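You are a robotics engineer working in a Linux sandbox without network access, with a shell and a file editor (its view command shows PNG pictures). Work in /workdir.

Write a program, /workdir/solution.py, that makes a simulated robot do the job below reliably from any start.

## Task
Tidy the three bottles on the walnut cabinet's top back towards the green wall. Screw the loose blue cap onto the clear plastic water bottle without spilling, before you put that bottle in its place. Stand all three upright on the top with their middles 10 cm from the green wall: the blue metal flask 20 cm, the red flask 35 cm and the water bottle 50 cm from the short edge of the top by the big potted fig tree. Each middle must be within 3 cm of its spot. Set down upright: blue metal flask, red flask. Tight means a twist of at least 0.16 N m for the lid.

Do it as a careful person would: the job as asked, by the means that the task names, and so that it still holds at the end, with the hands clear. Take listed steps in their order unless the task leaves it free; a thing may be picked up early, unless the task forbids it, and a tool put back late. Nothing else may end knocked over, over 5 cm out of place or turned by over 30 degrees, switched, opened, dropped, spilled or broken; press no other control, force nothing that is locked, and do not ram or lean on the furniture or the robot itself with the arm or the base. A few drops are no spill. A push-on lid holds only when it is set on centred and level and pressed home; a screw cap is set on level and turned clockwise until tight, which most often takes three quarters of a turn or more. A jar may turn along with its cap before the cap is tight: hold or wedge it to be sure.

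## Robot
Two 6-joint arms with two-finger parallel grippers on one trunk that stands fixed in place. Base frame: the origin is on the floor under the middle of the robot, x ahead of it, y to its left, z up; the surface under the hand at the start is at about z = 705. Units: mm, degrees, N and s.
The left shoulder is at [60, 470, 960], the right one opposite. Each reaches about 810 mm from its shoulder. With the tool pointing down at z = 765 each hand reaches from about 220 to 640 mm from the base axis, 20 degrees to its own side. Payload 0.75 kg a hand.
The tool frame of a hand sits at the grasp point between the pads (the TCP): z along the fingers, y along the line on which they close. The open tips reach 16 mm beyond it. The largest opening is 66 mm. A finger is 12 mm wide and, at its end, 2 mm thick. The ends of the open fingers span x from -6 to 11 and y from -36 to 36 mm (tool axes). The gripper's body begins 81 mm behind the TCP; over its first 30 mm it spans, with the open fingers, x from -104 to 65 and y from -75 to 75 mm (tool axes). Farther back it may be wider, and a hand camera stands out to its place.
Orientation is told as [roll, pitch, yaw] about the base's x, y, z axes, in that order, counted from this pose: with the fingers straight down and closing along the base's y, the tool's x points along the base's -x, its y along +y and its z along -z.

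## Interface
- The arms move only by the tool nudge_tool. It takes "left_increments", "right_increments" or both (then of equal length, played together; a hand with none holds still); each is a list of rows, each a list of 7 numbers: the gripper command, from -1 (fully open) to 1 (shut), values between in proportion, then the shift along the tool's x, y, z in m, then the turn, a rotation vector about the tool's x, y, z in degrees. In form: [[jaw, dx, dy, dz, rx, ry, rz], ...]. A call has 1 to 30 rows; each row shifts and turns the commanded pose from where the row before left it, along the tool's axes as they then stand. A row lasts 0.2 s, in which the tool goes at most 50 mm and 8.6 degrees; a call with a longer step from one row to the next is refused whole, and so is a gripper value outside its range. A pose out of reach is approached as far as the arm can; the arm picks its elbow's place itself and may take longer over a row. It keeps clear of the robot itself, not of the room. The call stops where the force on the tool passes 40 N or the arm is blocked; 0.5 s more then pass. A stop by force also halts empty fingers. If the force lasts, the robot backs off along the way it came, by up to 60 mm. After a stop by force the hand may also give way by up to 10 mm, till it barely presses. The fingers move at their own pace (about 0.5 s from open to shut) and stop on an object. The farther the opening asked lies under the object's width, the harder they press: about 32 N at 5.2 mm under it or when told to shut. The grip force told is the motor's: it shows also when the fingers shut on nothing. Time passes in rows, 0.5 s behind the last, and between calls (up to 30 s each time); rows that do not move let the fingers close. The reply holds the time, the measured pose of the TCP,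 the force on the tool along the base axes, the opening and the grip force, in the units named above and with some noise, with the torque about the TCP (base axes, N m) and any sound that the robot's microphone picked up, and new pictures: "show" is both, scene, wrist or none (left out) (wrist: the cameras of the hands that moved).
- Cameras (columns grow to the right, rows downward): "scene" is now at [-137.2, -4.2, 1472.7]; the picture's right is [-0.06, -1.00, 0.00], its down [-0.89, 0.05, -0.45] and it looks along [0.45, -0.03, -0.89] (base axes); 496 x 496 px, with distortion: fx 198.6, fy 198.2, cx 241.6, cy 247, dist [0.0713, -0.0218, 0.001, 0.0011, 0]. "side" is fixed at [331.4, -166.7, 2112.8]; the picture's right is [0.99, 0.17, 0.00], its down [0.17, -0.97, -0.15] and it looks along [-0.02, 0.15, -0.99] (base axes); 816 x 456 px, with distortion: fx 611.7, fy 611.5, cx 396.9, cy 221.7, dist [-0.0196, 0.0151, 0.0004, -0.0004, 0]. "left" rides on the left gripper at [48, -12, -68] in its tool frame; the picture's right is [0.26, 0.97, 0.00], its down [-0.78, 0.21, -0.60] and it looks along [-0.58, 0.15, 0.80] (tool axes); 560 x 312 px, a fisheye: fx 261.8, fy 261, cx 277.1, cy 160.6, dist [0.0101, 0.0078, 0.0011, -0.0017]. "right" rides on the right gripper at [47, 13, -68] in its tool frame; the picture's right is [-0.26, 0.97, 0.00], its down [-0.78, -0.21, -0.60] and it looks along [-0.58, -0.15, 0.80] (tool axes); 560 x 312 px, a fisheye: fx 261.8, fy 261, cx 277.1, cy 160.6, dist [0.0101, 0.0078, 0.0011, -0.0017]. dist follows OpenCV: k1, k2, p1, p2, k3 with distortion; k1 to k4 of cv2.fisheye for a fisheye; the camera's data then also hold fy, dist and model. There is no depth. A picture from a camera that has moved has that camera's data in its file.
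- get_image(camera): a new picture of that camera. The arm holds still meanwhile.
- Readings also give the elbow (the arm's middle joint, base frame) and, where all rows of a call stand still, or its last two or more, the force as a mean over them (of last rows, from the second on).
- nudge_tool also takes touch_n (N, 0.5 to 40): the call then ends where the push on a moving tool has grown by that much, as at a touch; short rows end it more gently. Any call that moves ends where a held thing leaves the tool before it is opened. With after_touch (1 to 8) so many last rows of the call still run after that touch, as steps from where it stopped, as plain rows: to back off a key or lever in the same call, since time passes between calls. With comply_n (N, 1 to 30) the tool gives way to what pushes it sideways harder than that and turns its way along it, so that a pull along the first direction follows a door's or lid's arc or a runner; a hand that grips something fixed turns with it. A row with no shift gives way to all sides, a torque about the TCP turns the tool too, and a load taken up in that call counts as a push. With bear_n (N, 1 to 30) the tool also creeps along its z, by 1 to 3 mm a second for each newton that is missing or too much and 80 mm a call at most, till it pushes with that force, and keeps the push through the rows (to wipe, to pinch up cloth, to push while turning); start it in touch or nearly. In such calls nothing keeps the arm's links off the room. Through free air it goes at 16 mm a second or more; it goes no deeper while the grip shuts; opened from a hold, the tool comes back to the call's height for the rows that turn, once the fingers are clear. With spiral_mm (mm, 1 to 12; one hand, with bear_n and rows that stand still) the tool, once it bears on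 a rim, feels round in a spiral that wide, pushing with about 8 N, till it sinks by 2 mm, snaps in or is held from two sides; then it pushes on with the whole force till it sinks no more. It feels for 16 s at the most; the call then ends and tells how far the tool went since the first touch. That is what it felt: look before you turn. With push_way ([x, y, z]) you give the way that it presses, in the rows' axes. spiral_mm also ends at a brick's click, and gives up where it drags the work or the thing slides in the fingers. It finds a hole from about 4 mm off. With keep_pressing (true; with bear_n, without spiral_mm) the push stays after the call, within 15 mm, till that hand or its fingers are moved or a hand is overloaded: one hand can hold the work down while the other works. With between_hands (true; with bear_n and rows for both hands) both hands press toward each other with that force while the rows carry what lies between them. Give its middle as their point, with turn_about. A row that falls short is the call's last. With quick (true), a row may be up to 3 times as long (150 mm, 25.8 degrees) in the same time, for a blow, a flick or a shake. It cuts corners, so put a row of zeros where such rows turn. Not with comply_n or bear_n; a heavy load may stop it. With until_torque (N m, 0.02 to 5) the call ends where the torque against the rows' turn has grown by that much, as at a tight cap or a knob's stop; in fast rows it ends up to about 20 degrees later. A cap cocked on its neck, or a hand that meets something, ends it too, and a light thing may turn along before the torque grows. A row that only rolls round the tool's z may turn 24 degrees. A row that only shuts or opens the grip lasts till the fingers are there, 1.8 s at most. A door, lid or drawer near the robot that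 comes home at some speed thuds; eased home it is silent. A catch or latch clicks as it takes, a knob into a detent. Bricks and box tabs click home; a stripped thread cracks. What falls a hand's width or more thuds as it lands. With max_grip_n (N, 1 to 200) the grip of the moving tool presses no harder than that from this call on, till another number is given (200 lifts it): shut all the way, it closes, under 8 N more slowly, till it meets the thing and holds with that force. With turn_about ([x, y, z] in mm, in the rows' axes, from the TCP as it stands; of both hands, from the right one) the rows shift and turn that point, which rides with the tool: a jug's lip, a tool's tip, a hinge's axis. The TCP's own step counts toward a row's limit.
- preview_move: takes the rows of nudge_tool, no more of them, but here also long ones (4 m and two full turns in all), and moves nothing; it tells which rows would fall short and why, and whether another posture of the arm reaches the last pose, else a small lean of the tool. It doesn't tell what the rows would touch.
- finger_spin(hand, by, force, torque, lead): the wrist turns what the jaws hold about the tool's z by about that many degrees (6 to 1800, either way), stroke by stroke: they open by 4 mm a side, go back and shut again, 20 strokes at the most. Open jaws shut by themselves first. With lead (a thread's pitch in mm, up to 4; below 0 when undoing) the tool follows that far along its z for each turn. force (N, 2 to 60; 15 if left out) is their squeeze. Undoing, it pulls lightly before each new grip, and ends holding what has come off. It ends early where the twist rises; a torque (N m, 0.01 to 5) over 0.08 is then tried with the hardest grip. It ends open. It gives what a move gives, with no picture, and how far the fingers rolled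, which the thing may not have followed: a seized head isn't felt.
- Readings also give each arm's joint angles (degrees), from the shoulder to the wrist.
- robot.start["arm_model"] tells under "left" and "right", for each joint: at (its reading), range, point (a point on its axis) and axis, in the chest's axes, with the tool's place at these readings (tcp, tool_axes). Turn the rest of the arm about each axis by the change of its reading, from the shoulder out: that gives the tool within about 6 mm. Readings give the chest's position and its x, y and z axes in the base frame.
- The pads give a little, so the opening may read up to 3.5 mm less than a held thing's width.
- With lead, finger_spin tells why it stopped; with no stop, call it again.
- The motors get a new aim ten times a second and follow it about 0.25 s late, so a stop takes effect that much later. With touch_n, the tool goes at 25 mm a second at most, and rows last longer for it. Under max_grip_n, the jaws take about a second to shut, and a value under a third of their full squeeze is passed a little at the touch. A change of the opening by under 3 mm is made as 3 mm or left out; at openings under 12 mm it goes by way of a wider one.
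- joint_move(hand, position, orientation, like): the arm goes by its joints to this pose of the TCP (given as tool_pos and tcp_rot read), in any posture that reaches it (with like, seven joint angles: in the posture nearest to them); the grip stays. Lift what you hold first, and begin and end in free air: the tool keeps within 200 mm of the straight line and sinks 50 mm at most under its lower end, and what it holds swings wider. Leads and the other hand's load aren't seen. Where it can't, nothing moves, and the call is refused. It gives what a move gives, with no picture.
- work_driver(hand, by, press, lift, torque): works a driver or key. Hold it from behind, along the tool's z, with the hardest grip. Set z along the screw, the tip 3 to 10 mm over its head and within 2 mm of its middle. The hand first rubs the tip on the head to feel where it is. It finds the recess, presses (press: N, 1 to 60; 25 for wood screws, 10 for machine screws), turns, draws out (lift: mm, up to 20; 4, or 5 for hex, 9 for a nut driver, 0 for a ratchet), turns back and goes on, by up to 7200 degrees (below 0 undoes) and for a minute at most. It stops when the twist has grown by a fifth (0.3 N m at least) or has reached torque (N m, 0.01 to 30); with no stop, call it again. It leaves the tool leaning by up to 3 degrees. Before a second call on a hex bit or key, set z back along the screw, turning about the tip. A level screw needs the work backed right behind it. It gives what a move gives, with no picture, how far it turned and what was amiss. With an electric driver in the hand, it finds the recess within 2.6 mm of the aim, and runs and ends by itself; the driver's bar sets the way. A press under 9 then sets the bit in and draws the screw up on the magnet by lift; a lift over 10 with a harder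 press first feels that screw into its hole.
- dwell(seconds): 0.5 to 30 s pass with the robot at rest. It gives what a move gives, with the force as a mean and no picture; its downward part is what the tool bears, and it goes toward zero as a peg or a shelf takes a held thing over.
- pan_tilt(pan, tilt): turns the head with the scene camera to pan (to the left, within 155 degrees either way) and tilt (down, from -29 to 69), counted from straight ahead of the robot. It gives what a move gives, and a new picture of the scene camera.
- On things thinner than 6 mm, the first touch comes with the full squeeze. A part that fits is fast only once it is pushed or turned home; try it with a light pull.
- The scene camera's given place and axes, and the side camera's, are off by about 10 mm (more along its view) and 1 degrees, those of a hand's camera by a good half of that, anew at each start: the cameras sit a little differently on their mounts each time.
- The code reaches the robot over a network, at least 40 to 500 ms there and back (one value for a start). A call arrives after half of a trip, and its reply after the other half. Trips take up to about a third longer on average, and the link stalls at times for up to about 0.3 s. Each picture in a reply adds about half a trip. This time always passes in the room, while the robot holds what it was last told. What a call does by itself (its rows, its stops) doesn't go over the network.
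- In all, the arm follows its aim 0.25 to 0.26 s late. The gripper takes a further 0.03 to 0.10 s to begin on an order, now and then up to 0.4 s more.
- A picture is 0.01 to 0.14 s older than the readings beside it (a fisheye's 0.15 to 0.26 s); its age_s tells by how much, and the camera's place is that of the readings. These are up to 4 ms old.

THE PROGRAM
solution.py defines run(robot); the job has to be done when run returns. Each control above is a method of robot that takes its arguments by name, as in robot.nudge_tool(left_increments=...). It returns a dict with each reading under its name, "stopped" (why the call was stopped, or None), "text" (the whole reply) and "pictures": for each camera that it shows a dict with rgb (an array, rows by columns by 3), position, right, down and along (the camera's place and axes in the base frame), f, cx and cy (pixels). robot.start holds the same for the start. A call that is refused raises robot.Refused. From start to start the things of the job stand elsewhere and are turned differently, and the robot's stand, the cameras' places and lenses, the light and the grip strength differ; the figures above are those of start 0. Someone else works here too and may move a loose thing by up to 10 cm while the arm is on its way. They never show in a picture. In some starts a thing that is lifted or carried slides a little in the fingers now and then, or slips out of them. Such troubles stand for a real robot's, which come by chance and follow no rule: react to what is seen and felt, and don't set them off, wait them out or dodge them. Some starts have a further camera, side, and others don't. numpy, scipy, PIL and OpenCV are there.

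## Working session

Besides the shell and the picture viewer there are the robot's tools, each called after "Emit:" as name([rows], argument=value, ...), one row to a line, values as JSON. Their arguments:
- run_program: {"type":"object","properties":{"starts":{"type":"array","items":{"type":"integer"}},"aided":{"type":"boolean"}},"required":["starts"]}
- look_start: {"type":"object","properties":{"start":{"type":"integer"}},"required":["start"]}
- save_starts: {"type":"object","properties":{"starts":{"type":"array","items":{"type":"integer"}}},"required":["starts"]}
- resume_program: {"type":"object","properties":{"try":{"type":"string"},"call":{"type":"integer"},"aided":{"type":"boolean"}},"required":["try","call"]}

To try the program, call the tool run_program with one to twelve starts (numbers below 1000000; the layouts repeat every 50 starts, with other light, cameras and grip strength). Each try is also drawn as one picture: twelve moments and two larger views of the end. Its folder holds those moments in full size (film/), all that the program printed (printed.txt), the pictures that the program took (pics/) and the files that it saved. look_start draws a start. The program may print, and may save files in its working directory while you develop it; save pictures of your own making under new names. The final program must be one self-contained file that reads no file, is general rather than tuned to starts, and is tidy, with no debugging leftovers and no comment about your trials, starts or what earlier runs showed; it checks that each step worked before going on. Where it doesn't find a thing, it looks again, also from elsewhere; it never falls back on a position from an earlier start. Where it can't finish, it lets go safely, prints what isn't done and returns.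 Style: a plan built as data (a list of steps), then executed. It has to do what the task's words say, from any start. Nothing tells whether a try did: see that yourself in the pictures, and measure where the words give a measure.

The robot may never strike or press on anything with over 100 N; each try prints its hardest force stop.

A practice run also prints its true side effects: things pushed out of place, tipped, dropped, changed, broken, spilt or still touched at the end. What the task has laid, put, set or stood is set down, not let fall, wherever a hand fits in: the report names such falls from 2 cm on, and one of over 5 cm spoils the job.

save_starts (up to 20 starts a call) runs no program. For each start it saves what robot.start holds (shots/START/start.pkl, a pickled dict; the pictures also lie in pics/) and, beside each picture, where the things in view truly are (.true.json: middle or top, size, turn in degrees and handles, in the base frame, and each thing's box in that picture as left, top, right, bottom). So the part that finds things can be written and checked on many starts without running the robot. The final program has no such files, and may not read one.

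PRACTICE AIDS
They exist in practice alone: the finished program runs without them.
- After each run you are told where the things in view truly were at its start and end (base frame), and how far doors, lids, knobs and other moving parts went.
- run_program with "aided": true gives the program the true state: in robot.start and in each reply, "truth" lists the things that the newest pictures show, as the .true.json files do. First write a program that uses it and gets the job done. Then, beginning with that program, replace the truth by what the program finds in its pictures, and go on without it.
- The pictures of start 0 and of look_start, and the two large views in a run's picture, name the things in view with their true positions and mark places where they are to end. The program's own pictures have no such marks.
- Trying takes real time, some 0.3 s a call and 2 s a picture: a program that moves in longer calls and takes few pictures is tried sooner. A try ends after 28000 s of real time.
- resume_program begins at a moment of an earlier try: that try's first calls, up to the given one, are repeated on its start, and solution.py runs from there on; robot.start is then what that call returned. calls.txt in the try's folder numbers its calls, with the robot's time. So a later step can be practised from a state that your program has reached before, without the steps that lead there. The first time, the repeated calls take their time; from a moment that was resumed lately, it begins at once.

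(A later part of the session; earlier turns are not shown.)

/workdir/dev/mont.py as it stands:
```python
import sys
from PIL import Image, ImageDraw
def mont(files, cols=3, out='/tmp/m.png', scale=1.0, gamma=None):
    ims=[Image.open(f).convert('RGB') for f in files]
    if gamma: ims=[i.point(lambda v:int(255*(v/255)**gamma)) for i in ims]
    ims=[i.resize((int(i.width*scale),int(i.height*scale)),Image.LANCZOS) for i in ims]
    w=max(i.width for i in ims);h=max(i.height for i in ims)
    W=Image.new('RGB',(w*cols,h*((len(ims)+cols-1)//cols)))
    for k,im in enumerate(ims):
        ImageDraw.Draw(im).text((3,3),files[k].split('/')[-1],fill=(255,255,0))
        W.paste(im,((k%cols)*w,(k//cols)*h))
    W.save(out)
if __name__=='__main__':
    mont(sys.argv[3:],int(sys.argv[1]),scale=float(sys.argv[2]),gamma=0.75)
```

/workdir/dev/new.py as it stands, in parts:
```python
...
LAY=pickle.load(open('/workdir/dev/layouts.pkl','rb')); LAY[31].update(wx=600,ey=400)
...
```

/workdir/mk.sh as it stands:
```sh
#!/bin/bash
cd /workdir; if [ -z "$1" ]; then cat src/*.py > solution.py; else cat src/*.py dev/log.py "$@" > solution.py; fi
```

```bash
cd /workdir; cat src/70_job.py src/75_carry.py; cat dev/x2.py dev/log.py dev/new.py
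```

```text
# ---------------------------------------------------------------- moving about and looking

REST_POSES = {"left": ((240, 430, 1090), (-60, 80, 0)), "right": ((240, -430, 1090), (60, 80, 0))}
LOOKOUTS = [("right", (300, -230, 1020), (20, 100, 0)), ("left", (300, 200, 1020), (-20, 100, 0)),
            ("right", (330, -60, 1020), (50, 95, 0)), ("left", (330, 30, 1020), (-50, 95, 0)),
            ("right", (330, -300, 1020), (-30, 100, 0))]


class Workplace:
    """Both arms and what is known about the room."""

    def __init__(self, robot):
        self.robot = robot
        self.left, self.right = self.arms = [Arm(robot, side) for side in ("left", "right")]
        self.room = None
        self.loose = [BLUE, RED, BOTTLE, CAP]       # what stands on the top by itself
        self.head = None        # correction of the head camera's given place

    def other(self, arm):
        return self.right if arm is self.left else self.left

    def gap(self, arm, q, but=(), opening=None, room=None):
        """Least clearance of an arm at sets of joint angles, to the room and the other arm."""
        middles, radii = arm_hull(arm.links, q, opening or arm.opening)
        idle, idle_radii = (room or self.room).hand or self.other(arm).hull()
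        to_idle = cdist(middles.reshape(-1, 3), idle) - np.maximum(idle_radii, 10)
        to_idle = (to_idle.min(1).reshape(middles.shape[:-1]) - radii).min(-1)
        return np.minimum((room or self.room).clearance(middles, radii, but), to_idle)

    def rest_q(self, arm):
        tcp, angles = REST_POSES[arm.side]
        return arm.links.solve(np.array(tcp, float), aim(*angles), 1)

    def travel(self, arm, goal):
        """Take an arm through free air to joint angles, by the shortest of some ways that keeps clear."""
        start, rest = arm.q, self.rest_q(arm)
        needed = min(25.0, *(self.gap(arm, np.array([start, goal])) - 4))
        raised = np.array([0, -1.0, 0, 0, 0, 0])
        for vias, lift in product(([], [rest]), (0, 6, 12, 20)):
            path = np.array([start, start + lift * raised, *vias, goal + lift * raised, goal])
            if self.gap(arm, np.linspace(path[:-1], path[1:], 16)).min() >= needed:
                return arm.follow(path[1:], trust=0)
        raise Trouble(f"there is no free way for the {arm.side} arm")

    def rest(self, arm):
        self.travel(arm, self.rest_q(arm))

    def head_view(self):
        view = View(self.robot.get_image(camera="scene")["pictures"]["scene"]).nudged(self.head)
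        view.cover(block((-100, PLATE_FRONT), (-550, 550), (PLATE_TOP, PLATE_TOP), (2, 2, 1))[[0, 1, 3, 2]], 1)
        for arm in self.arms:
            view.cover_balls(*arm.hull())
        return view

    def find_room(self):
        """Draw the arms back and find the wall and the short edge with the head camera."""
        for arm in self.arms:
            arm.grip(Arm.FULL_OPENING)
            arm.follow(self.rest_q(arm), trust=0)
        for pan, tilt in ((0, 48), (15, 55), (-10, 40)):
            view = View(self.robot.pan_tilt(pan=pan, tilt=tilt)["pictures"]["scene"])
            self.room = rough_room(view)
            if self.room:
                return view
        raise Trouble("the wall and the top's short edge were not found")

    def find_mount(self, arm):
        """Find where the hand camera sits, from the fingers in front of the wall."""
        inward = -1 if arm is self.left else 1
        for distance, heading, pitch in ((240, 30, 50), (210, 45, 40), (260, 20, 35)):
            tcp = at((self.room.corner[0] - distance, -inward * 150), 1100)
            self.travel(arm, arm.reach(tcp, aim(inward * heading, pitch)))
            fitted = fit_mount(arm.picture(), arm.opening)
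            if fitted:
                arm.mount = fitted[0].eye, fitted[0].axes
                return fitted[1]
        raise Trouble(f"the {arm.side} fingers were not found in their camera")

    def calibrate(self):
        """Learn where the hands and the cameras truly are, relative to the wall and the top."""
        head_view = self.find_room()
        sightings, covariances = [], {}
        for arm in self.arms:
            covariances[arm] = self.find_mount(arm)
            for tcp, angles in SIGHTING_POSES[arm.side]:
                q = arm.reach(tcp, aim(*angles))
                if self.gap(arm, q) > 25:
                    self.travel(arm, q)
                    sightings.append((arm, arm.read_q, room_borders(arm.view())))
            self.rest(arm)
        self.room, good = calibrate(self.arms, sightings, covariances, self.room)
        print('DEV', self.room.corner, self.room.yaw, good.values(), [a.offsets for a in self.arms])
        if min(good.get(arm, 0) for arm in self.arms) < 8:
            raise Trouble("the hand cameras did not see enough of the room's edges")
        self.head = place_by_edges(head_view, self.room)

    def survey(self):
        """With the arms at rest, find the things on the top; look from elsewhere for any that do not show."""
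        for arm in self.arms:
            self.rest(arm)
        views = [self.head_view(), self.left.view(), self.right.view()]
        lookouts = iter(LOOKOUTS)
        while True:
            found = {name: search(views, name, self.room) for name in self.loose}
            print('DEV survey', {name: (foot[:2].round().tolist(), round(float(score), 2)) for name, (foot, score) in found.items()})
            missing = [name for name, (_, score) in found.items() if score < 0.4]
            self.room.things = {name: foot[:2] for name, (foot, score) in found.items() if name not in missing}
            side, tcp, angles = next(lookouts, (None,) * 3)
            if not missing or not side:
                break
            arm = getattr(self, side)
            self.travel(arm, arm.reach(tcp, aim(*angles)))
            views.append(arm.view())
            self.rest(arm)
        if missing:
            raise Trouble(f"the {missing[0]} was not found")

    def glance(self, arm):
        """Make sure that nothing has been moved since the last survey."""
        views = [self.head_view(), arm.view()]
        for name, xy in self.room.things.items():
            here = best_place(views, name, around(self.room.foot(xy), 12, 3), 6)[1]
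            foot, there = search(views, name, self.room)
            print('DEV glance', name, round(here, 2), round(there, 2), round(apart(foot, xy)), end='; ')
            if here < -0.15 or (there > max(here, 0.2) + 0.25 and apart(foot, xy) > 18):
                raise Trouble(f"the {name} is not where it was")

    def sight(self, arm, name, shape, foot):
        """The exact foot of a thing close in front of the hand."""
        exact = measure(arm.view(), shape, foot)
        print('DEV sight #%d' % len(self.robot.log), name, exact)
        if exact is None:
            raise Trouble(f"the {name} is not in front of the {arm.side} hand")
        self.room.things[name] = exact[:2]
        return exact


# ---------------------------------------------------------------- picking up, carrying and setting down

LIFT = 15.0                     # things are carried this high above the top
SAFE_Z = TABLE_Z + 262.0        # from this height of the TCP on, the fingers are above everything


@dataclass
class Grasp:
    """How a thing is taken."""
    shape: str          # the outline by which it is measured
    height: float       # of the point on its axis that is gripped
    contact: tuple      # that point in the tool's axes
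    overshoot: float    # how much farther forward the fingers come down, where their gap is wider
    standoff: float     # distance from which it is measured
    opening: float
    width: float        # the opening when it is held
    weight: float
    pitches: tuple

    def tcp(self, foot, axes):
        tcp = foot + self.height * UP - axes @ self.contact
        lowest = (tcp + axes @ [9, 0, 16])[..., 2]
        return at(tcp, tcp[..., 2] + np.maximum(foot[..., 2] + 2.5 - lowest, 0))

    def poses(self, foot, axes):
        """The TCP on the way in: clear above, measuring and gripping."""
        tcp = self.tcp(foot, axes)
        look = tcp - self.standoff * axes[..., 2]
        return at(look, np.maximum(look[..., 2], SAFE_Z)), look, tcp


GRASPS = {name: Grasp(name, 177, (7.5, 0, -5), 11, 100, 66, 63, 5.0, (58, 50, 44)) for name in (BLUE, RED)}
GRASPS[RING] = Grasp(RING, 202, (0, 0, 8), 0, 55, 52, 29, 3.5, (90, 75, 62, 50))
GRASPS[CAPPED] = Grasp(CAPPED, 209, (0, 0, 9), 0, 55, 52, 30, 3.5, (90, 75, 62, 50))
GRASPS[CAP] = Grasp(CAP, 9, (0, 0, 10), 0, 55, 46, 30, 0.0, (90, 75, 62))


@dataclass
class Carry:
    """A planned move of a thing: its foot and the tool's axes along the way."""
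    arm: Arm
    name: str
    grasp: Grasp
    feet: np.ndarray
    axes: np.ndarray


class Handler(Workplace):
    """Moves things about on the top."""

    def grasp_of(self, name):
        if name == BOTTLE:
            return GRASPS[RING if CAP in self.loose else CAPPED]
        return GRASPS[name]

    def best_heading(self, arm, name, xy, pitch, room=None):
        """The heading with which to take or leave a thing at xy, its merit and its clearance."""
        grasp, foot = self.grasp_of(name), self.room.foot(xy)
        swing = np.arange(-160.0, 161, 8) if pitch > 60 else np.arange(-64.0, 65, 8)
        headings = bearing(foot - arm.links.shoulder) + swing
        axes = aim(headings, pitch)
        q = arm.links.solve(np.array(grasp.poses(foot, axes)), axes, 1)
        usable = arm.links.within(q).all(0) & (np.abs(q[..., 3]) < 80).all(0)
        if not usable.any():
            return None, -np.inf, -np.inf
        gaps = self.gap(arm, q[:, usable], [name], grasp.opening, room).min(0)
        merits = np.minimum(gaps, 35) - np.abs(swing[usable]) * (0.03 if pitch == 90 else 0.12)
        return headings[usable][merits.argmax()], merits.max(), gaps[merits.argmax()]

    def routes(self, name, start, end):
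        """Some ways across the top that keep a carried thing off the others, the best first."""
        vias = np.vstack([(start + end) / 2, self.room.spots(20)])
        ways = np.concatenate([np.linspace(start, vias, 12, endpoint=False), np.linspace(vias, end, 13)]).swapaxes(0, 1)
        room = self.room.elbow_room(name, ways)
        spare = np.minimum(room - np.minimum(room[:, :1], room[:, -1:]).clip(max=25), 0).min(1)
        shortfall = np.minimum(room - 40, 0).mean(1)
        cost = apart(start, vias) + apart(vias, end) - 4 * shortfall
        return [ways[k] for k in np.argsort(cost) if spare[k] > -3][:60:3]

    def plan_carry(self, name, end):
        """The best way to move a thing to a place, or None."""
        grasp, start = self.grasp_of(name), self.room.things[name]
        options = []
        for arm, pitch in product(self.arms, grasp.pitches):
            (first, *at_start), (last, *at_end) = (self.best_heading(arm, name, xy, pitch) for xy in (start, end))
            merit, gap = np.minimum(at_start, at_end)
            if gap > 8:
                stretch = max(apart(xy, arm.links.shoulder) for xy in (start, end))
                options.append((merit - 3 * grasp.pitches.index(pitch) - stretch / 40, gap, arm, pitch, first, last))
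        ways = self.routes(name, start, end)
        for (_, gap, arm, pitch, first, last), way in product(sorted(options, key=lambda o: -o[0]), ways):
            radial = bearing(at(way, 0) - arm.links.shoulder)
            axes = aim(radial + np.linspace(first - radial[0], last - radial[-1], len(way)), pitch)
            feet = self.room.foot(way)
            q = arm.links.solve(grasp.tcp(feet, axes) + LIFT * UP, axes, 1)
            if arm.links.within(q, 4).all() and self.gap(arm, q, [name], grasp.width).min() > min(gap, 15) - 2:
                print('DEV plan', name, arm.side, 'pitch', pitch, 'headings', round(first), round(last), 'gap', round(gap), 'via', way[12], 'to', end)
                return Carry(arm, name, grasp, feet, axes)
        return None

    def pick(self, arm, name, axes):
        """Grip a thing where it stands; gives its foot in the tool's axes."""
        grasp, foot = self.grasp_of(name), self.room.foot(self.room.things[name])
        arm.grip(grasp.opening)
        self.travel(arm, arm.reach(grasp.poses(foot, axes)[0], axes))
        self.glance(arm)
        arm.glide(grasp.poses(foot, axes)[1], axes, 25)
        foot = self.sight(arm, name, grasp.shape, foot)
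        forward = grasp.overshoot * unit(axes[:, 2] * [1, 1, 0])
        hover = at(grasp.tcp(foot, axes) + forward, foot[2] + HEIGHT[name] + 30)
        arm.glide(hover + 8 * UP, axes, within=2.5)
        arm.glide(hover, axes, 5, within=1.2)
        again = self.sight(arm, name, grasp.shape, foot)
        if apart(again, foot) > 5:
            raise Trouble(f"the {name} has moved")
        tcp = grasp.tcp((foot + again) / 2, axes)
        if not (arm.descend(tcp + forward + 1.5 * grasp.overshoot * UP, axes, 10, 6) and arm.descend(tcp, axes, 10, 6)):
            raise Trouble(f"the fingers did not get round the {name}")
        arm.grip(0)
        print('DEV grip', arm.opening, arm.tcp - tcp)
        self.check_hold(arm, name)
        return arm.axes.T @ (foot - tcp)

    def check_hold(self, arm, name):
        if abs(arm.opening - self.grasp_of(name).width) > 5:
            raise Trouble(f"the {name} is not in the {arm.side} hand")

    def set_down(self, arm, lowest):
        """Lower what the hand holds until the top bears it."""
        touched = not arm.descend(at(arm.tcp, lowest), arm.axes, 5, 3.5)
        arm.load = 0.0
        arm.relax()
        return touched

    def let_go(self, arm, opening):
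        """Open the fingers and rise clear of the things."""
        arm.grip(opening)
        tcp, axes = arm.tcp, arm.axes
        if tcp[2] < SAFE_Z - 10:
            arm.glide(tcp + 25 * UP, axes, 8)
            arm.glide(at(tcp, max(SAFE_Z - 10, tcp[2] + 35)), axes, 20)

    def move(self, carry):
        """Carry a thing just above the top to its new place and set it down there."""
        arm, name, grasp = carry.arm, carry.name, carry.grasp
        self.rest(self.other(arm))
        held = self.pick(arm, name, carry.axes[0])
        origin = arm.tcp + arm.axes @ held
        fade = np.linspace(1, 0, len(carry.feet))[:, None]
        feet = at(carry.feet + fade * (origin - carry.feet[0]), origin[2])
        tcps = feet - carry.axes @ held
        lead, arm.load = arm.lead.copy(), grasp.weight
        arm.glide(tcps[0] + LIFT * UP, carry.axes[0], 5, within=4)
        print('DEV lifted', arm.tcp - tcps[0], arm.opening, arm.lead - lead)
        legs = int(np.linalg.norm(np.diff(feet, axis=0), axis=1).sum() / 60) + 1
        for leg in np.array_split(np.arange(1, len(feet)), legs):
            self.check_hold(arm, name)
            arm.follow(arm.reach(tcps[leg] + LIFT * UP, carry.axes[leg]), 12)
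            print('DEV leg', arm.tcp - tcps[leg[-1]], arm.opening, arm.reading('force'))
        arm.glide(tcps[-1] + LIFT * UP, carry.axes[-1], 5, within=2.5)
        self.check_hold(arm, name)
        if not self.set_down(arm, tcps[-1, 2] - 18):
            raise Trouble(f"the {name} did not meet the top")
        self.room.things[name] = (arm.tcp + arm.axes @ held)[:2]
        arm.lead = lead
        self.let_go(arm, grasp.opening)


def run(robot):
    robot = Logged(robot); w = Handler(robot)
    try:
        w.calibrate(); w.survey()
        pickle.dump(dict(n=len(robot.log), room=(w.room.corner, w.room.yaw), things=w.room.things, head=w.head, arms=[(a.offsets, a.mount, a.command, a.lead, a.jaw) for a in w.arms]), open('state.pkl', 'wb'))
        for name in (BLUE, RED, BOTTLE):
            w.move(w.plan_carry(name, w.room.goal(name)))
        w.survey()
    finally:
        robot.save()
import pickle, time, os, sys
np.set_printoptions(precision=1, suppress=True, linewidth=200)
class Logged:
    def __init__(s, robot): s._r = robot; s.start = robot.start; s.Refused = robot.Refused; s.log = [('start', {}, dict(robot.start))]
    def __getattr__(s, name):
        def call(**k):
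            r = getattr(s._r, name)(**k); s.log.append((name, k, dict(r))); return r
        return call
    def save(s): pickle.dump(s.log, open('log.pkl', 'wb'))
def extra(r): return [l for l in r['text'].split('\n') if not l.startswith(('left_', 'right_', 'chest', 'head', 't:'))]
exec(open('/workdir/dev/lib.py').read())
for f in sorted(glob.glob('/workdir/src/[1-8]*.py')): exec(compile(open(f).read(),f,'exec'))
LAY=pickle.load(open('/workdir/dev/layouts.pkl','rb')); LAY[31].update(wx=600,ey=400)
def tool_view(r,h,pic=None):
    v=View(pic or r['pictures'][h]); p,R=pose(r,h); return v.placed(R.T@(v.eye-p),R.T@v.axes)
class Fake:
    def __init__(s,start): s.start=start
def runlog(run): return pickle.load(open(f'/workdir/runs/{run}/log.pkl','rb'))
def survey(run):
    L=runlog(run); S=pickle.load(open(f'/workdir/runs/{run}/state.pkl','rb')); w=Workplace(Fake(L[0][2])); w.room=Room(*S['room']); w.head=S['head']
    class R:
        def get_image(s,camera): return L[-3][2]
    w.robot=R(); V=[w.head_view()]
    for a,sa,l in zip(w.arms,S['arms'],L[-2:]): a.offsets,a.mount=sa[:2]; a.note(l[2]); V.append(a.view())
    return w,V
def show(v,curves=(),pts=(),scale=1.,crop=None):
    im=(255*(np.clip(v.image,0,255)/255.)**.7); im[~v.free]=im[~v.free]*.6+[60,0,0]; im=cv2.resize(im.astype(np.uint8),None,fx=scale,fy=scale,interpolation=cv2.INTER_CUBIC)
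    for U,c in [(v.project(P),(255,255,0)) for P in curves]+[(U,(255,0,255)) for U in pts]:
        for u in (np.asarray(U).reshape(-1,2)+.5)*scale-.5:
            x,y=np.round(u).astype(int)
            if 0<=x<im.shape[1] and 0<=y<im.shape[0]: im[max(y-(scale>1.5),0):y+1,max(x-(scale>1.5),0):x+1]=c
    if crop: im=im[int(crop[1]*scale):int(crop[3]*scale),int(crop[0]*scale):int(crop[2]*scale)]
    return im
def sheet(ims,cols,out='/tmp/m.png'):
    h=max(i.shape[0] for i in ims); w=max(i.shape[1] for i in ims); W=np.zeros((h*((len(ims)+cols-1)//cols),w*cols,3),np.uint8)
    for k,i in enumerate(ims): W[k//cols*h:k//cols*h+i.shape[0],k%cols*w:k%cols*w+i.shape[1]]=i
    Image.fromarray(W).save(out)
KEY={BLUE:'blue',RED:'red',BOTTLE:'bottle',CAP:'cap'}
def masks(v,scale=1.,crop=None):
    im=np.zeros(v.image.shape); im[v.wall]=(0,70,40); im[v.wood]=(70,50,20)
    for k,c in (('black',(255,255,0)),('clear',(200,200,200)),('ring',(0,255,255)),(BLUE,(60,110,170)),(RED,(255,0,0)),(CAP,(0,0,255))): im[v.colours[k]]=c
    im[~v.free]*=.5; im=cv2.resize(im.astype(np.uint8),None,fx=scale,fy=scale,interpolation=cv2.INTER_NEAREST)
    return im[int(crop[1]*scale):int(crop[3]*scale),int(crop[0]*scale):int(crop[2]*scale)] if crop else im
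```

```bash
cd /workdir; cat src/45_lines.py src/55_cal.py; cat dev/lib.py; ./mk.sh dev/x2.py; python3 -c "
exec(open('dev/new.py').read())
for i in range(0,40): print(i, {k:(np.round(v[:2]).astype(int).tolist() if hasattr(v,'__len__') else v) for k,v in LAY[i].items()})
"
```

```text
# ---------------------------------------------------------------- the room's edges and the fingers in pictures

# Three straight edges of a finger in the tool's axes, from its inner face outwards.
FINGER_EDGES = np.array([[[7.5, 0.25, 16.33], [-1.46, 0.02, 15.72]],
                         [[-1.46, 0.02, 15.72], [-23.44, 6.01, -47.95]],
                         [[8.77, 1.27, 15.05], [17.76, 19.3, -27.95]]])
FINGER_OUTLINE = np.array([[8.8, 1.3, 15], [7.5, 0, 16.5], [-1.5, 0, 16], [-31, 8, -70], [-20, 45, -100],
                           [34, 45, -70], [30, 30, -45], [17.8, 19.3, -28]])


def room_borders(view):
    """Directions to the wall's foot, the top's short edge and the wall's upright end."""
    pairs = (view.wood, view.wall), (view.wood, view.floor), (view.wall, ~view.wall)
    return [view.directions(view.border(*pair)) for pair in pairs]


def room_planes(eye, room):
    """Normals of the planes through the eye and each of the room's three edges."""
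    edges = np.array([level(room.yaw + 90), level(room.yaw), UP])
    return unit(np.cross((room.corner - eye)[..., None, :], edges))


def straight_part(directions, normal, tolerance):
    """Both ends of the best straight run of directions that lies close to a plane, or None."""
    directions = directions[np.abs(directions @ normal) < np.radians(tolerance)]
    if len(directions) < 30:
        return None
    first, second = np.random.default_rng(0).choice(directions, (2, 300))
    normals = unit(np.cross(first, second))
    normals = normals[np.abs(normals @ normal) > np.cos(np.radians(1.5 * tolerance))]
    support = np.abs(normals @ directions.T) < 0.003
    if not len(normals) or support.sum(1).max() < 30:
        return None
    run = directions[support[support.sum(1).argmax()]]
    middle, along, _ = np.linalg.svd(run, full_matrices=False)[2]
    middle *= np.sign(middle @ run[0])
    return unit([middle + end * along for end in np.percentile(run @ along / (run @ middle), [8, 92])])


def commonest(values, width):
    """The middle of the densest band of values."""
    near = np.abs(values[:, None] - values) < width
    return np.median(values[near[near.sum(1).argmax()]])


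def rough_room(view):
    """The room's corner from one picture, trusting the camera's given place; None if it does not show."""
    foot, edge = (view.on_plane(view.border(view.wood, other), TABLE_Z) for other in (view.wall, view.floor))
    foot = foot[(foot[:, 0] > 350) & (foot[:, 0] < 900) & (np.abs(foot[:, 1]) < 500)]
    if len(foot) < 30:
        return None
    wall = commonest(foot[:, 0], 15)
    edge = edge[(edge[:, 0] < wall) & (edge[:, 0] > wall - 300) & (edge[:, 1] > foot[:, 1].max() - 120)]
    return Room(np.array([wall, commonest(edge[:, 1], 10), TABLE_Z])) if len(edge) >= 15 else None


def fit_mount(view, opening):
    """Fit a hand camera's place in the tool's axes to the fingers' outlines against the wall.

    Gives the corrected view and its covariance, or None if the fingers do not show well.
    """
    if view.wall.mean() < 0.2:
        return None
    wall = view.wall & (view.light > 0.55 * np.median(view.light[view.wall]))
    pixels = view.border(wall, ~wall)
    edges = np.concatenate([FINGER_EDGES * [1, side, 1] + [0, side * opening / 2, 0] for side in (-1, 1)])
    marks = np.concatenate([np.linspace(a, a + unit(b - a) * min(35, np.linalg.norm(b - a)), 10) for a, b in edges])
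    blank = np.ones(wall.shape, np.uint8)
    columns, rows = np.clip(np.round(pixels).astype(int), 0, np.array(wall.shape[::-1]) - 1).T
    blank[rows, columns] = 0
    distance = np.minimum(cv2.distanceTransform(blank, cv2.DIST_L2, 3), 12)
    shifts = block(*[(-18, 18)] * 3, [25] * 3)
    cost = np.nan_to_num(sample(distance, view.project(marks - shifts[:, None])), nan=12).mean(1)
    change = np.r_[shifts[cost.argmin()], 0, 0, 0]
    directions, focal = view.directions(pixels), view.focal[0]
    for tolerance in (6, 3, 1.5):
        guess = view.nudged(change)
        owned = []
        for a, b in unit(edges - guess.eye) @ guess.axes:
            normal = unit(np.cross(a, b))
            along = np.arctan2(directions @ np.cross(normal, a), directions @ a)
            on_edge = (along > 0.012) & (along < np.arccos(a @ b) - 0.012)
            owned.append(directions[on_edge & (np.abs(directions @ normal) * focal < tolerance)])

        def residuals(x):
            moved = view.nudged(x)
            normals = unit(np.cross(*np.swapaxes(edges - moved.eye, 0, 1))) @ moved.axes
            return np.concatenate([x[:3] / 8, x[3:] / 0.3] + [own @ n * focal / 2 for own, n in zip(owned, normals)])

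        change, errors, covariance = fit(residuals, change, 6, 0.3)
    if min(len(owned[k]) for k in (1, 2, 4, 5)) < 40 or np.median(np.abs(errors)) > 0.25:
        return None
    return view.nudged(change), covariance


# ---------------------------------------------------------------- calibration

# Poses (TCP; heading, pitch, roll) that show the room's edges over a wide range of joint angles.
SIGHTING_POSES = {
    "left": [((240, 370, 1090), (-40, 70, -30)), ((430, 310, 1120), (-50, 60, -90)),
             ((270, 200, 1060), (-30, 40, -30)), ((370, 60, 1060), (20, 60, 60)),
             ((390, 240, 1080), (70, 40, 60)), ((380, 220, 1040), (110, 90, 90)),
             ((280, 370, 1100), (20, 40, 90)), ((350, 350, 1020), (-10, 80, 80))],
    "right": [((350, -290, 1140), (100, 40, 50)), ((430, -260, 1060), (50, 80, -50)),
              ((230, 10, 1050), (90, 60, -20)), ((300, 40, 1140), (90, 50, 70)),
              ((310, 90, 1130), (60, 40, 90)), ((220, -30, 1070), (-20, 50, -80)),
              ((310, -190, 1050), (-60, 40, -90)), ((230, -270, 1050), (30, 40, -90))]}


def edge_errors(eye, axes, room, ends, lines):
    """Angles by which seen ends of the room's edges miss their planes, in tenths of a degree."""
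    normals = room_planes(eye, room)[..., np.arange(len(lines)), lines, :]
    return 10 * np.degrees(np.einsum("nij,nej,ni->ne", axes, ends, normals)).ravel()


def calibrate(arms, sightings, covariances, room):
    """Fit the joints' reading errors, the camera mounts and the room's corner to the sightings.

    A sighting is (arm, read joint angles, room_borders). Gives the room and the edges that fit, per arm.
    """
    spread = np.array([1.5, 1.5, 1.5, 3, 3, 3])
    whiten = [np.linalg.cholesky(np.linalg.inv(covariances[arm])).T / 2 for arm in arms]

    def room_of(x):
        return Room(room.corner + x[:3], x[3])

    def share(x, arm):
        return x[4 + 12 * arms.index(arm):][:12]

    def mount(x, arm):
        return arm.mount[0] + share(x, arm)[6:9], turn(share(x, arm)[9:]) @ arm.mount[1]

    def cameras(x, arm, read_q):
        tcp, axes = arm.links.pose(read_q + share(x, arm)[:6])
        return tcp + axes @ mount(x, arm)[0], axes @ mount(x, arm)[1]

    def residuals(x):
        priors = [x[:4] / [50, 50, 1.5, 0.2]]
        for arm, white in zip(arms, whiten):
            priors += [share(x, arm)[:6] / spread, white @ share(x, arm)[6:]]
        return np.concatenate(priors + [edge_errors(*cameras(x, arm, read_q), room_of(x), ends, lines)
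                                        for arm, (read_q, ends, lines) in found.items()])

    x = np.zeros(28)
    for tolerance in (11, 3, 1):
        found = {}
        for arm, read_q, borders in sightings:
            eye, axes = cameras(x, arm, read_q)
            for line, normal in enumerate(room_planes(eye, room_of(x)) @ axes):
                ends = straight_part(borders[line], normal, tolerance)
                if ends is not None:
                    found.setdefault(arm, []).append((read_q, ends, line))
        found = {arm: [np.array(column) for column in zip(*rows)] for arm, rows in found.items()}
        x, errors, _ = fit(residuals, x, 28, 1.5, 25)
    good = {arm: int((np.abs(edge_errors(*cameras(x, arm, read_q), room_of(x), ends, lines)) < 4).sum() // 2)
            for arm, (read_q, ends, lines) in found.items()}
    for arm in arms:
        arm.offsets, arm.mount = share(x, arm)[:6], mount(x, arm)
    return room_of(x), good


def place_by_edges(view, room):
    """The change of the head camera's given place that makes the room's edges fall where they are seen."""
    borders, change = room_borders(view), np.zeros(6)
    for tolerance in (5, 1.5):
        guess = view.nudged(change)
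        parts = [straight_part(*pair, tolerance) for pair in zip(borders, room_planes(guess.eye, room) @ guess.axes)]
        lines = [line for line in range(3) if parts[line] is not None]
        if not lines:
            break

        def residuals(x):
            moved = view.nudged(x)
            eyes, axes = np.array([moved.eye] * len(lines)), np.array([moved.axes] * len(lines))
            return np.r_[x[:3] / 10, x[3:], edge_errors(eyes, axes, room, np.array([parts[k] for k in lines]), lines)]

        change = fit(residuals, change, 6, 3.0)[0]
    return change


for f in ('base','kin','cam','vis','fing'): exec(open(f'/workdir/dev/{f}.py').read())
import json, glob
from PIL import Image
def load(i): return pickle.load(open(f'/workdir/shots/{i}/start.pkl','rb'))
def truth(i):
    T={}
    for f in glob.glob(f'/workdir/shots/{i}/pics/*.true.json'):
        for t in json.load(open(f))['things']: T[(t['name'],tuple(t.get('centre',t.get('top'))))]=t
    return list(T.values())
def room(T):
    t=[t for t in T if 'top' in t]
    if not t: return None
    t=t[0]['top']; return round((t[0]+190)/50)*50, round((t[1]+331)/50)*50
def cyl_outline(cam,c,r,z0,z1,n=14):
    v=cam.p[:2]-c[:2]; d=np.linalg.norm(v); a0=np.arctan2(v[1],v[0]); P=[];N=[]
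    da=np.arccos(min(1,r/d))
    if d>r:
        for sg in (-1,1):
            e=np.array([np.cos(a0+sg*da),np.sin(a0+sg*da),0])
            for z in np.linspace(z0,z1,n): P.append(np.array([c[0],c[1],z])+r*e); N.append(e)
    return np.array(P).reshape(-1,3),np.array(N).reshape(-1,3)
def top_outline(cam,c,r,z,n=40,far=True):
    P=ring([c[0],c[1],z],r,n); N=(P-[c[0],c[1],z])/r
    k=np.sum((cam.p-P)*N,1)<0 if far else np.ones(n,bool)
    return P[k],N[k]
def true_pose(cam,T,RF=33.,x0=np.zeros(6)):
    wx,ey=room(T); c=np.array([wx,ey,705.]); L=room_lines(cam,wx,ey)
    img=cv2.GaussianBlur(cam.rgb.astype(np.float32),(0,0),.8)
    def res(x,obs):
        k=cam.moved(x); o=[x[:3]/6,x[3:]/2]
        for uv,D in L:
            if len(uv): o.append(line_res(k,uv,c,D)*min(1,np.sqrt(40/len(uv))))
        if obs is not None: o.append(np.sum((k.proj(obs[0])-obs[1])*obs[2],1))
        return np.concatenate(o)
    x,fun,cov=solve(lambda x:res(x,None),x0,6)
    obs=None
    for reach in (12,8,6,4,2.5,2):
        k=cam.moved(x); P=[];N=[]
        for t in T:
            if t['name']=='flask cap':
                for p,n in (cyl_outline(k,np.array(t['centre']),RF,770,915),top_outline(k,t['centre'],RF,926)): P.append(p);N.append(n)
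            if t['name']=='lid' and t['centre'][2]<720:
                p,n=top_outline(k,t['centre'],16,717.5,24);P.append(p);N.append(n)
                p,n=top_outline(k,t['centre'],16,705.5,24,False);kk=np.sum((k.p-p)*n,1)>0;P.append(p[kk]);N.append(n[kk])
        if not P: break
        P=np.vstack(P);N=np.vstack(N); uv=k.proj(P)
        T3=np.cross(N,P-k.p); T3/=np.linalg.norm(T3,axis=1)[:,None]
        side=np.abs(np.sum(N*(P-k.p),1))<1e-3*np.linalg.norm(P-k.p,axis=1)
        tan=np.where(side[:,None],[0,0,1.],np.cross([0,0,1.],N))
        t2=k.proj(P+.1*tan)-uv; t2/=np.linalg.norm(t2,axis=1)[:,None]; n2=t2[:,::-1]*[1,-1]
        e,st=snap(img,uv,n2,reach); ok=st>3
        obs=(P[ok],e[ok],n2[ok])
        x,fun,cov=solve(lambda x:res(x,obs),x,6,.7)
    k=cam.moved(x)
    inl=np.abs(fun[-len(obs[0]):])<1 if obs is not None and len(obs[0]) else np.zeros(0,bool)
    cov=cov*.25
    info=dict(n=[len(u) for u,_ in L],inl=(int(inl.sum()),len(inl)),sd=np.sqrt(np.diag(cov)),L=L,obs=obs)
    return k,x,info
def overlay(k,T,info,scale=1):
    wx,ey=room(T); s=np.linspace(0,1,40)[:,None]; c=np.array([wx,ey,705.])
    cur=[c+s*[0,-900,0],c+s*[-380,0,0],c+s*[0,0,500]]
    for t in T:
        if t['name']=='flask cap': cur+=[ring([*t['centre'][:2],926],33,24),ring([*t['centre'][:2],705],33,12)]
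        if t['name']=='lid': cur+=[ring([*t['centre'][:2],t['foot_top_z'][1]],16,10)]
        if t['name']=='water bottle': cur+=[ring([*t['centre'][:2],918],14,10)]
    return draw(k,cur,[u[::4] for u,_ in info['L']],scale)
0 {'wx': 600, 'ey': 400, 'blue': [388, 123], 'red': [342, -34], 'bottle': [340, -124], 'cap': [300, -222]}
1 {'wx': 600, 'ey': 400, 'blue': [295, 269], 'red': [262, 71], 'bottle': [379, -59], 'cap': [333, -180]}
2 {'wx': 600, 'ey': 450, 'blue': [279, 367], 'red': [290, 197], 'bottle': [385, -26], 'cap': [300, -60]}
3 {'wx': 600, 'ey': 450, 'blue': [305, 357], 'red': [318, 219], 'bottle': [267, -29], 'cap': [300, -157]}
4 {'wx': 650, 'ey': 350, 'blue': [412, 239], 'red': [330, 115], 'bottle': [331, -58], 'cap': [350, -191]}
5 {'wx': 600, 'ey': 400, 'blue': [261, 238], 'red': [337, 88], 'bottle': [376, -102], 'cap': [330, -180]}
6 {'wx': 600, 'ey': 350, 'blue': [291, 260], 'red': [363, 84], 'bottle': [323, -21], 'cap': [300, -108]}
7 {'wx': 650, 'ey': 400, 'blue': [345, 263], 'red': [390, 54], 'bottle': [402, -55], 'cap': [294, -180]}
8 {'wx': 600, 'ey': 350, 'blue': [339, 254], 'red': [255, 0], 'bottle': [321, -122], 'cap': [300, -268]}
9 {'wx': 600, 'ey': 450, 'blue': [298, 261], 'red': [251, 152], 'bottle': [313, -4], 'cap': [345, -130]}
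10 {'wx': 650, 'ey': 350, 'blue': [375, 163], 'red': [324, -11], 'bottle': [336, -109], 'cap': [309, -230]}
11 {'wx': 650, 'ey': 400, 'blue': [418, 118], 'red': [305, 102], 'bottle': [384, -92], 'cap': [310, -180]}
12 {'wx': 600, 'ey': 400, 'blue': [342, 225], 'red': [344, 73], 'bottle': [373, -82], 'cap': [300, -114]}
13 {'wx': 650, 'ey': 400, 'blue': [366, 286], 'red': [374, 40], 'bottle': [368, -88], 'cap': [350, -226]}
14 {'wx': 650, 'ey': 350, 'blue': [344, 234], 'red': [390, 31], 'bottle': [379, -153], 'cap': [292, -230]}
15 {'wx': 600, 'ey': 300, 'blue': [385, 224], 'red': [274, 45], 'bottle': [326, -62], 'cap': [300, -176]}
16 {'wx': 550, 'ey': 400, 'blue': [330, 289], 'red': [272, 162], 'bottle': [251, -97], 'cap': [250, -222]}
17 {'wx': 600, 'ey': 450, 'blue': [293, 301], 'red': [388, 172], 'bottle': [327, 58], 'cap': [331, -130]}
18 {'wx': 600, 'ey': 350, 'blue': [279, 270], 'red': [366, 120], 'bottle': [372, -39], 'cap': [300, -128]}
19 {'wx': 650, 'ey': 350, 'blue': [393, 191], 'red': [335, 36], 'bottle': [352, -142], 'cap': [350, -258]}
20 {'wx': 650, 'ey': 400, 'blue': [326, 133], 'red': [419, 20], 'bottle': [307, -111], 'cap': [350, -223]}
21 {'wx': 600, 'ey': 450, 'blue': [376, 314], 'red': [329, 70], 'bottle': [297, -34], 'cap': [331, -130]}
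22 {'wx': 600, 'ey': 350, 'blue': [273, 270], 'red': [302, 81], 'bottle': [373, -61], 'cap': [300, -142]}
23 {'wx': 600, 'ey': 450, 'blue': [290, 359], 'red': [315, 125], 'bottle': [273, 31], 'cap': [300, -68]}
24 {'wx': 600, 'ey': 450, 'blue': [273, 292], 'red': [269, 200], 'bottle': [292, -9], 'cap': [300, -82]}
25 {'wx': 650, 'ey': 350, 'blue': [335, 221], 'red': [329, -12], 'bottle': [437, -62], 'cap': [303, -230]}
26 {'wx': 600, 'ey': 350, 'blue': [313, 238], 'red': [371, 38], 'bottle': [372, -62], 'cap': [300, -147]}
27 {'wx': 600, 'ey': 350, 'blue': [388, 107], 'red': [349, 2], 'bottle': [381, -153], 'cap': [345, -230]}
28 {'wx': 600, 'ey': 350, 'blue': [308, 258], 'red': [255, 27], 'bottle': [304, -120], 'cap': [300, -272]}
29 {'wx': 600, 'ey': 350, 'blue': [297, 130], 'red': [342, -52], 'bottle': [367, -179], 'cap': [300, -277]}
30 {'wx': 600, 'ey': 350, 'blue': [368, 88], 'red': [324, -81], 'bottle': [278, -178], 'cap': [300, -274]}
31 {'wx': 600, 'ey': 400, 'blue': [260, 248], 'red': [387, 83], 'bottle': [373, -14], 'cap': [300, -228]}
32 {'wx': 600, 'ey': 400, 'blue': [290, 260], 'red': [311, 72], 'bottle': [302, -115], 'cap': [252, -180]}
33 {'wx': 600, 'ey': 450, 'blue': [360, 326], 'red': [270, 85], 'bottle': [278, -32], 'cap': [331, -130]}
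34 {'wx': 650, 'ey': 350, 'blue': [323, 174], 'red': [416, 24], 'bottle': [392, -80], 'cap': [350, -202]}
35 {'wx': 650, 'ey': 350, 'blue': [414, 176], 'red': [371, 62], 'bottle': [332, -133], 'cap': [319, -230]}
36 {'wx': 650, 'ey': 400, 'blue': [357, 222], 'red': [345, 111], 'bottle': [437, -33], 'cap': [313, -180]}
37 {'wx': 600, 'ey': 350, 'blue': [286, 252], 'red': [366, 28], 'bottle': [270, -59], 'cap': [300, -182]}
38 {'wx': 600, 'ey': 400, 'blue': [289, 226], 'red': [323, 75], 'bottle': [390, -109], 'cap': [300, -116]}
39 {'wx': 600, 'ey': 400, 'blue': [374, 168], 'red': [386, -41], 'bottle': [272, -95], 'cap': [331, -180]}
```

Emit:
run_program(starts=[0], aided=true)

```text
start 0: the program crashed; ended at 154 s after 88 calls; force stops 0; side effects: none; picture: runs/014_start0/film.png
truly, at the start (base frame, mm): vacuum flask middle [388.0, 123.0, 806.0], turned 4.0 degrees; narrow walnut top top [410.0, 69.0, 705.0], turned -90.0 degrees; vacuum flask middle [342.0, -34.0, 806.0], turned 63.0 degrees; water bottle middle [340.0, -124.0, 811.0], turned -90.0 degrees; flask cap middle [388.0, 123.0, 906.0], turned 4.0 degrees; flask cap middle [342.0, -34.0, 906.0], turned 63.0 degrees; lid middle [300.0, -222.0, 711.0], turned -90.0 degrees; dark cloth middle [404.0, -503.0, 721.0], its own corners [[384.0, -483.0, 706.0], [333.0, -540.0, 721.0], [461.0, -610.0, 706.0], [463.0, -463.0, 706.0]], 37% lying open
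truly, at the end (base frame, mm): vacuum flask middle [501.0, 195.0, 806.0], turned 19.0 degrees; narrow walnut top top [410.0, 69.0, 705.0], turned -90.0 degrees; vacuum flask middle [342.0, -34.0, 806.0], turned 63.0 degrees; water bottle middle [340.0, -124.0, 811.0], turned -90.0 degrees; flask cap middle [342.0, -34.0, 906.0], turned 63.0 degrees; flask cap middle [501.0, 195.0, 906.0], turned 19.0 degrees; lid middle [300.0, -222.0, 711.0], turned -90.0 degrees; dark cloth middle [404.0, -503.0, 721.0], its own corners [[384.0, -483.0, 706.0], [333.0, -540.0, 721.0], [461.0, -610.0, 706.0], [463.0, -463.0, 706.0]], 37% lying open
,  0.1,  2.7, -1.9,  0.8])]
DEV survey {'blue flask': ([390.0, 127.0], 1.68), 'red flask': ([347.0, -28.0], 1.95), 'water bottle': ([348.0, -117.0], 2.53), 'cap': ([307.0, -217.0], 1.59)}
DEV plan blue flask left pitch 58 headings -46 -31 gap 41 via [448.1 165.2] to [506.  203.5]
DEV glance blue flask 1.19 1.21 2; DEV glance red flask 1.03 1.05 2; DEV glance water bottle 1.38 1.42 1; DEV glance cap 1.27 1.28 3; DEV measure blue flask 0.7 85 92 [0.43, 0.32, 0.3]; DEV sight #56 blue flask [394.3 125.5 706.5]
DEV measure blue flask 0.3 44 44 [0.44, 0.21, 0.32]; DEV sight #60 blue flask [394.1 125.7 705.9]
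DEV   down [408.1 110.5 947.8] [-1.2 -0.  -1.3] [-0.2 -0.6 -1.6]
DEV   down [408.1 110.6 938.1] [ 0.8 -0.8  0.5] [ 5.6 -5.3  1.5]
DEV   down [408.1 110.8 928.4] [-1.2 -0.1 -0.7] [-1.7  1.5 -2.4]
DEV   down [408.1 110.9 918.8] [-0.1 -0.4 -0.1] [ 2.8 -2.  -0.3]
DEV   down [408.1 111.  909.1] [-0.4 -1.2  0.8] [ 1.7 -2.2 -0.2]
DEV   down [408.  111.2 899.4] [ 0.4  0.6 -1. ] [-3.   3.8 -4. ]
DEV   down [404.4 115.5 890.7] [ 0.9 -1.5  0.2] [ 7.  -6.   1.1]
DEV   down [400.4 119.1 882.9] [-2.1 -0.  -1.4] [-3.   2.1 -3.7]
DEV grip 61.4 [-1.7 -0.1 -1.1]
DEV lifted [ 0.3 -0.8 16.9] 61.4 [[-0.1  0.1  0.1  0.   0.   0. ]
 [ 0.   0.3  0.1  0.   1.1  0. ]]
DEV leg [ 1.2 -0.5 18.1] 61.4 [-7.4  6.1 -6.7]
DEV leg [ 0.6 -0.8 15.8] 61.4 [ 2.7 -2.8 -2.7]
DEV leg [-1.6  0.3 12. ] 61.4 [-3.1  1.9 -4.9]
DEV   down [513.7 198.1 892.1] [ 1.4 -1.5  2.3] [ 1.9 -2.5 -3.9]
DEV   down [513.7 198.1 887.4] [ 1.1 -1.2 -0.2] [ 1.5 -1.3 -3.8]
DEV   down [513.7 198.1 882.7] [0.4 0.4 0.1] [-2.7  2.4 -5.3]
DEV   down [513.7 198.1 878. ] [-0.2 -1.8  3.7] [-7.6  2.4 -4.3]
DEV plan red flask left pitch 58 headings -76 -11 gap 37 via [506.5  53.5] to [506.5  53.5]
DEV glance blue flask 0.16 0.5 278; Traceback (most recent call last):
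  File "<frozen runpy>", line 203, in _run_module_as_main
  File "<frozen runpy>", line 88, in _run_code
  File "solution.py", line 1138, in run
    w.move(w.plan_carry(name, w.room.goal(name)))
    ~~~~~~^^^^^^^^^^^^^^^^^^^^^^^^^^^^^^^^^^^^^^^
  File "solution.py", line 1100, in move
    held = self.pick(arm, name, carry.axes[0])
  File "solution.py", line 1059, in pick
    self.glance(arm)
    ~~~~~~~~~~~^^^^^
  File "solution.py", line 942, in glance
    raise Trouble(f"the {name} is not where it was")
<run_path>.Trouble: the blue flask is not where it was
```

```bash
cd /workdir; ls runs/014_start0/pics | tail -20; python3 dev/mont.py 3 0.9 $(ls runs/014_start0/pics/*.png | tail -6)
```

```text
053_right.json
053_right.png
058_scene.json
058_scene.png
059_left.json
059_left.png
060_right.json
060_right.png
065_scene.json
065_scene.png
066_left.json
066_left.png
068_left.json
068_left.png
073_left.json
073_left.png
107_scene.json
107_scene.png
108_left.json
108_left.png
```

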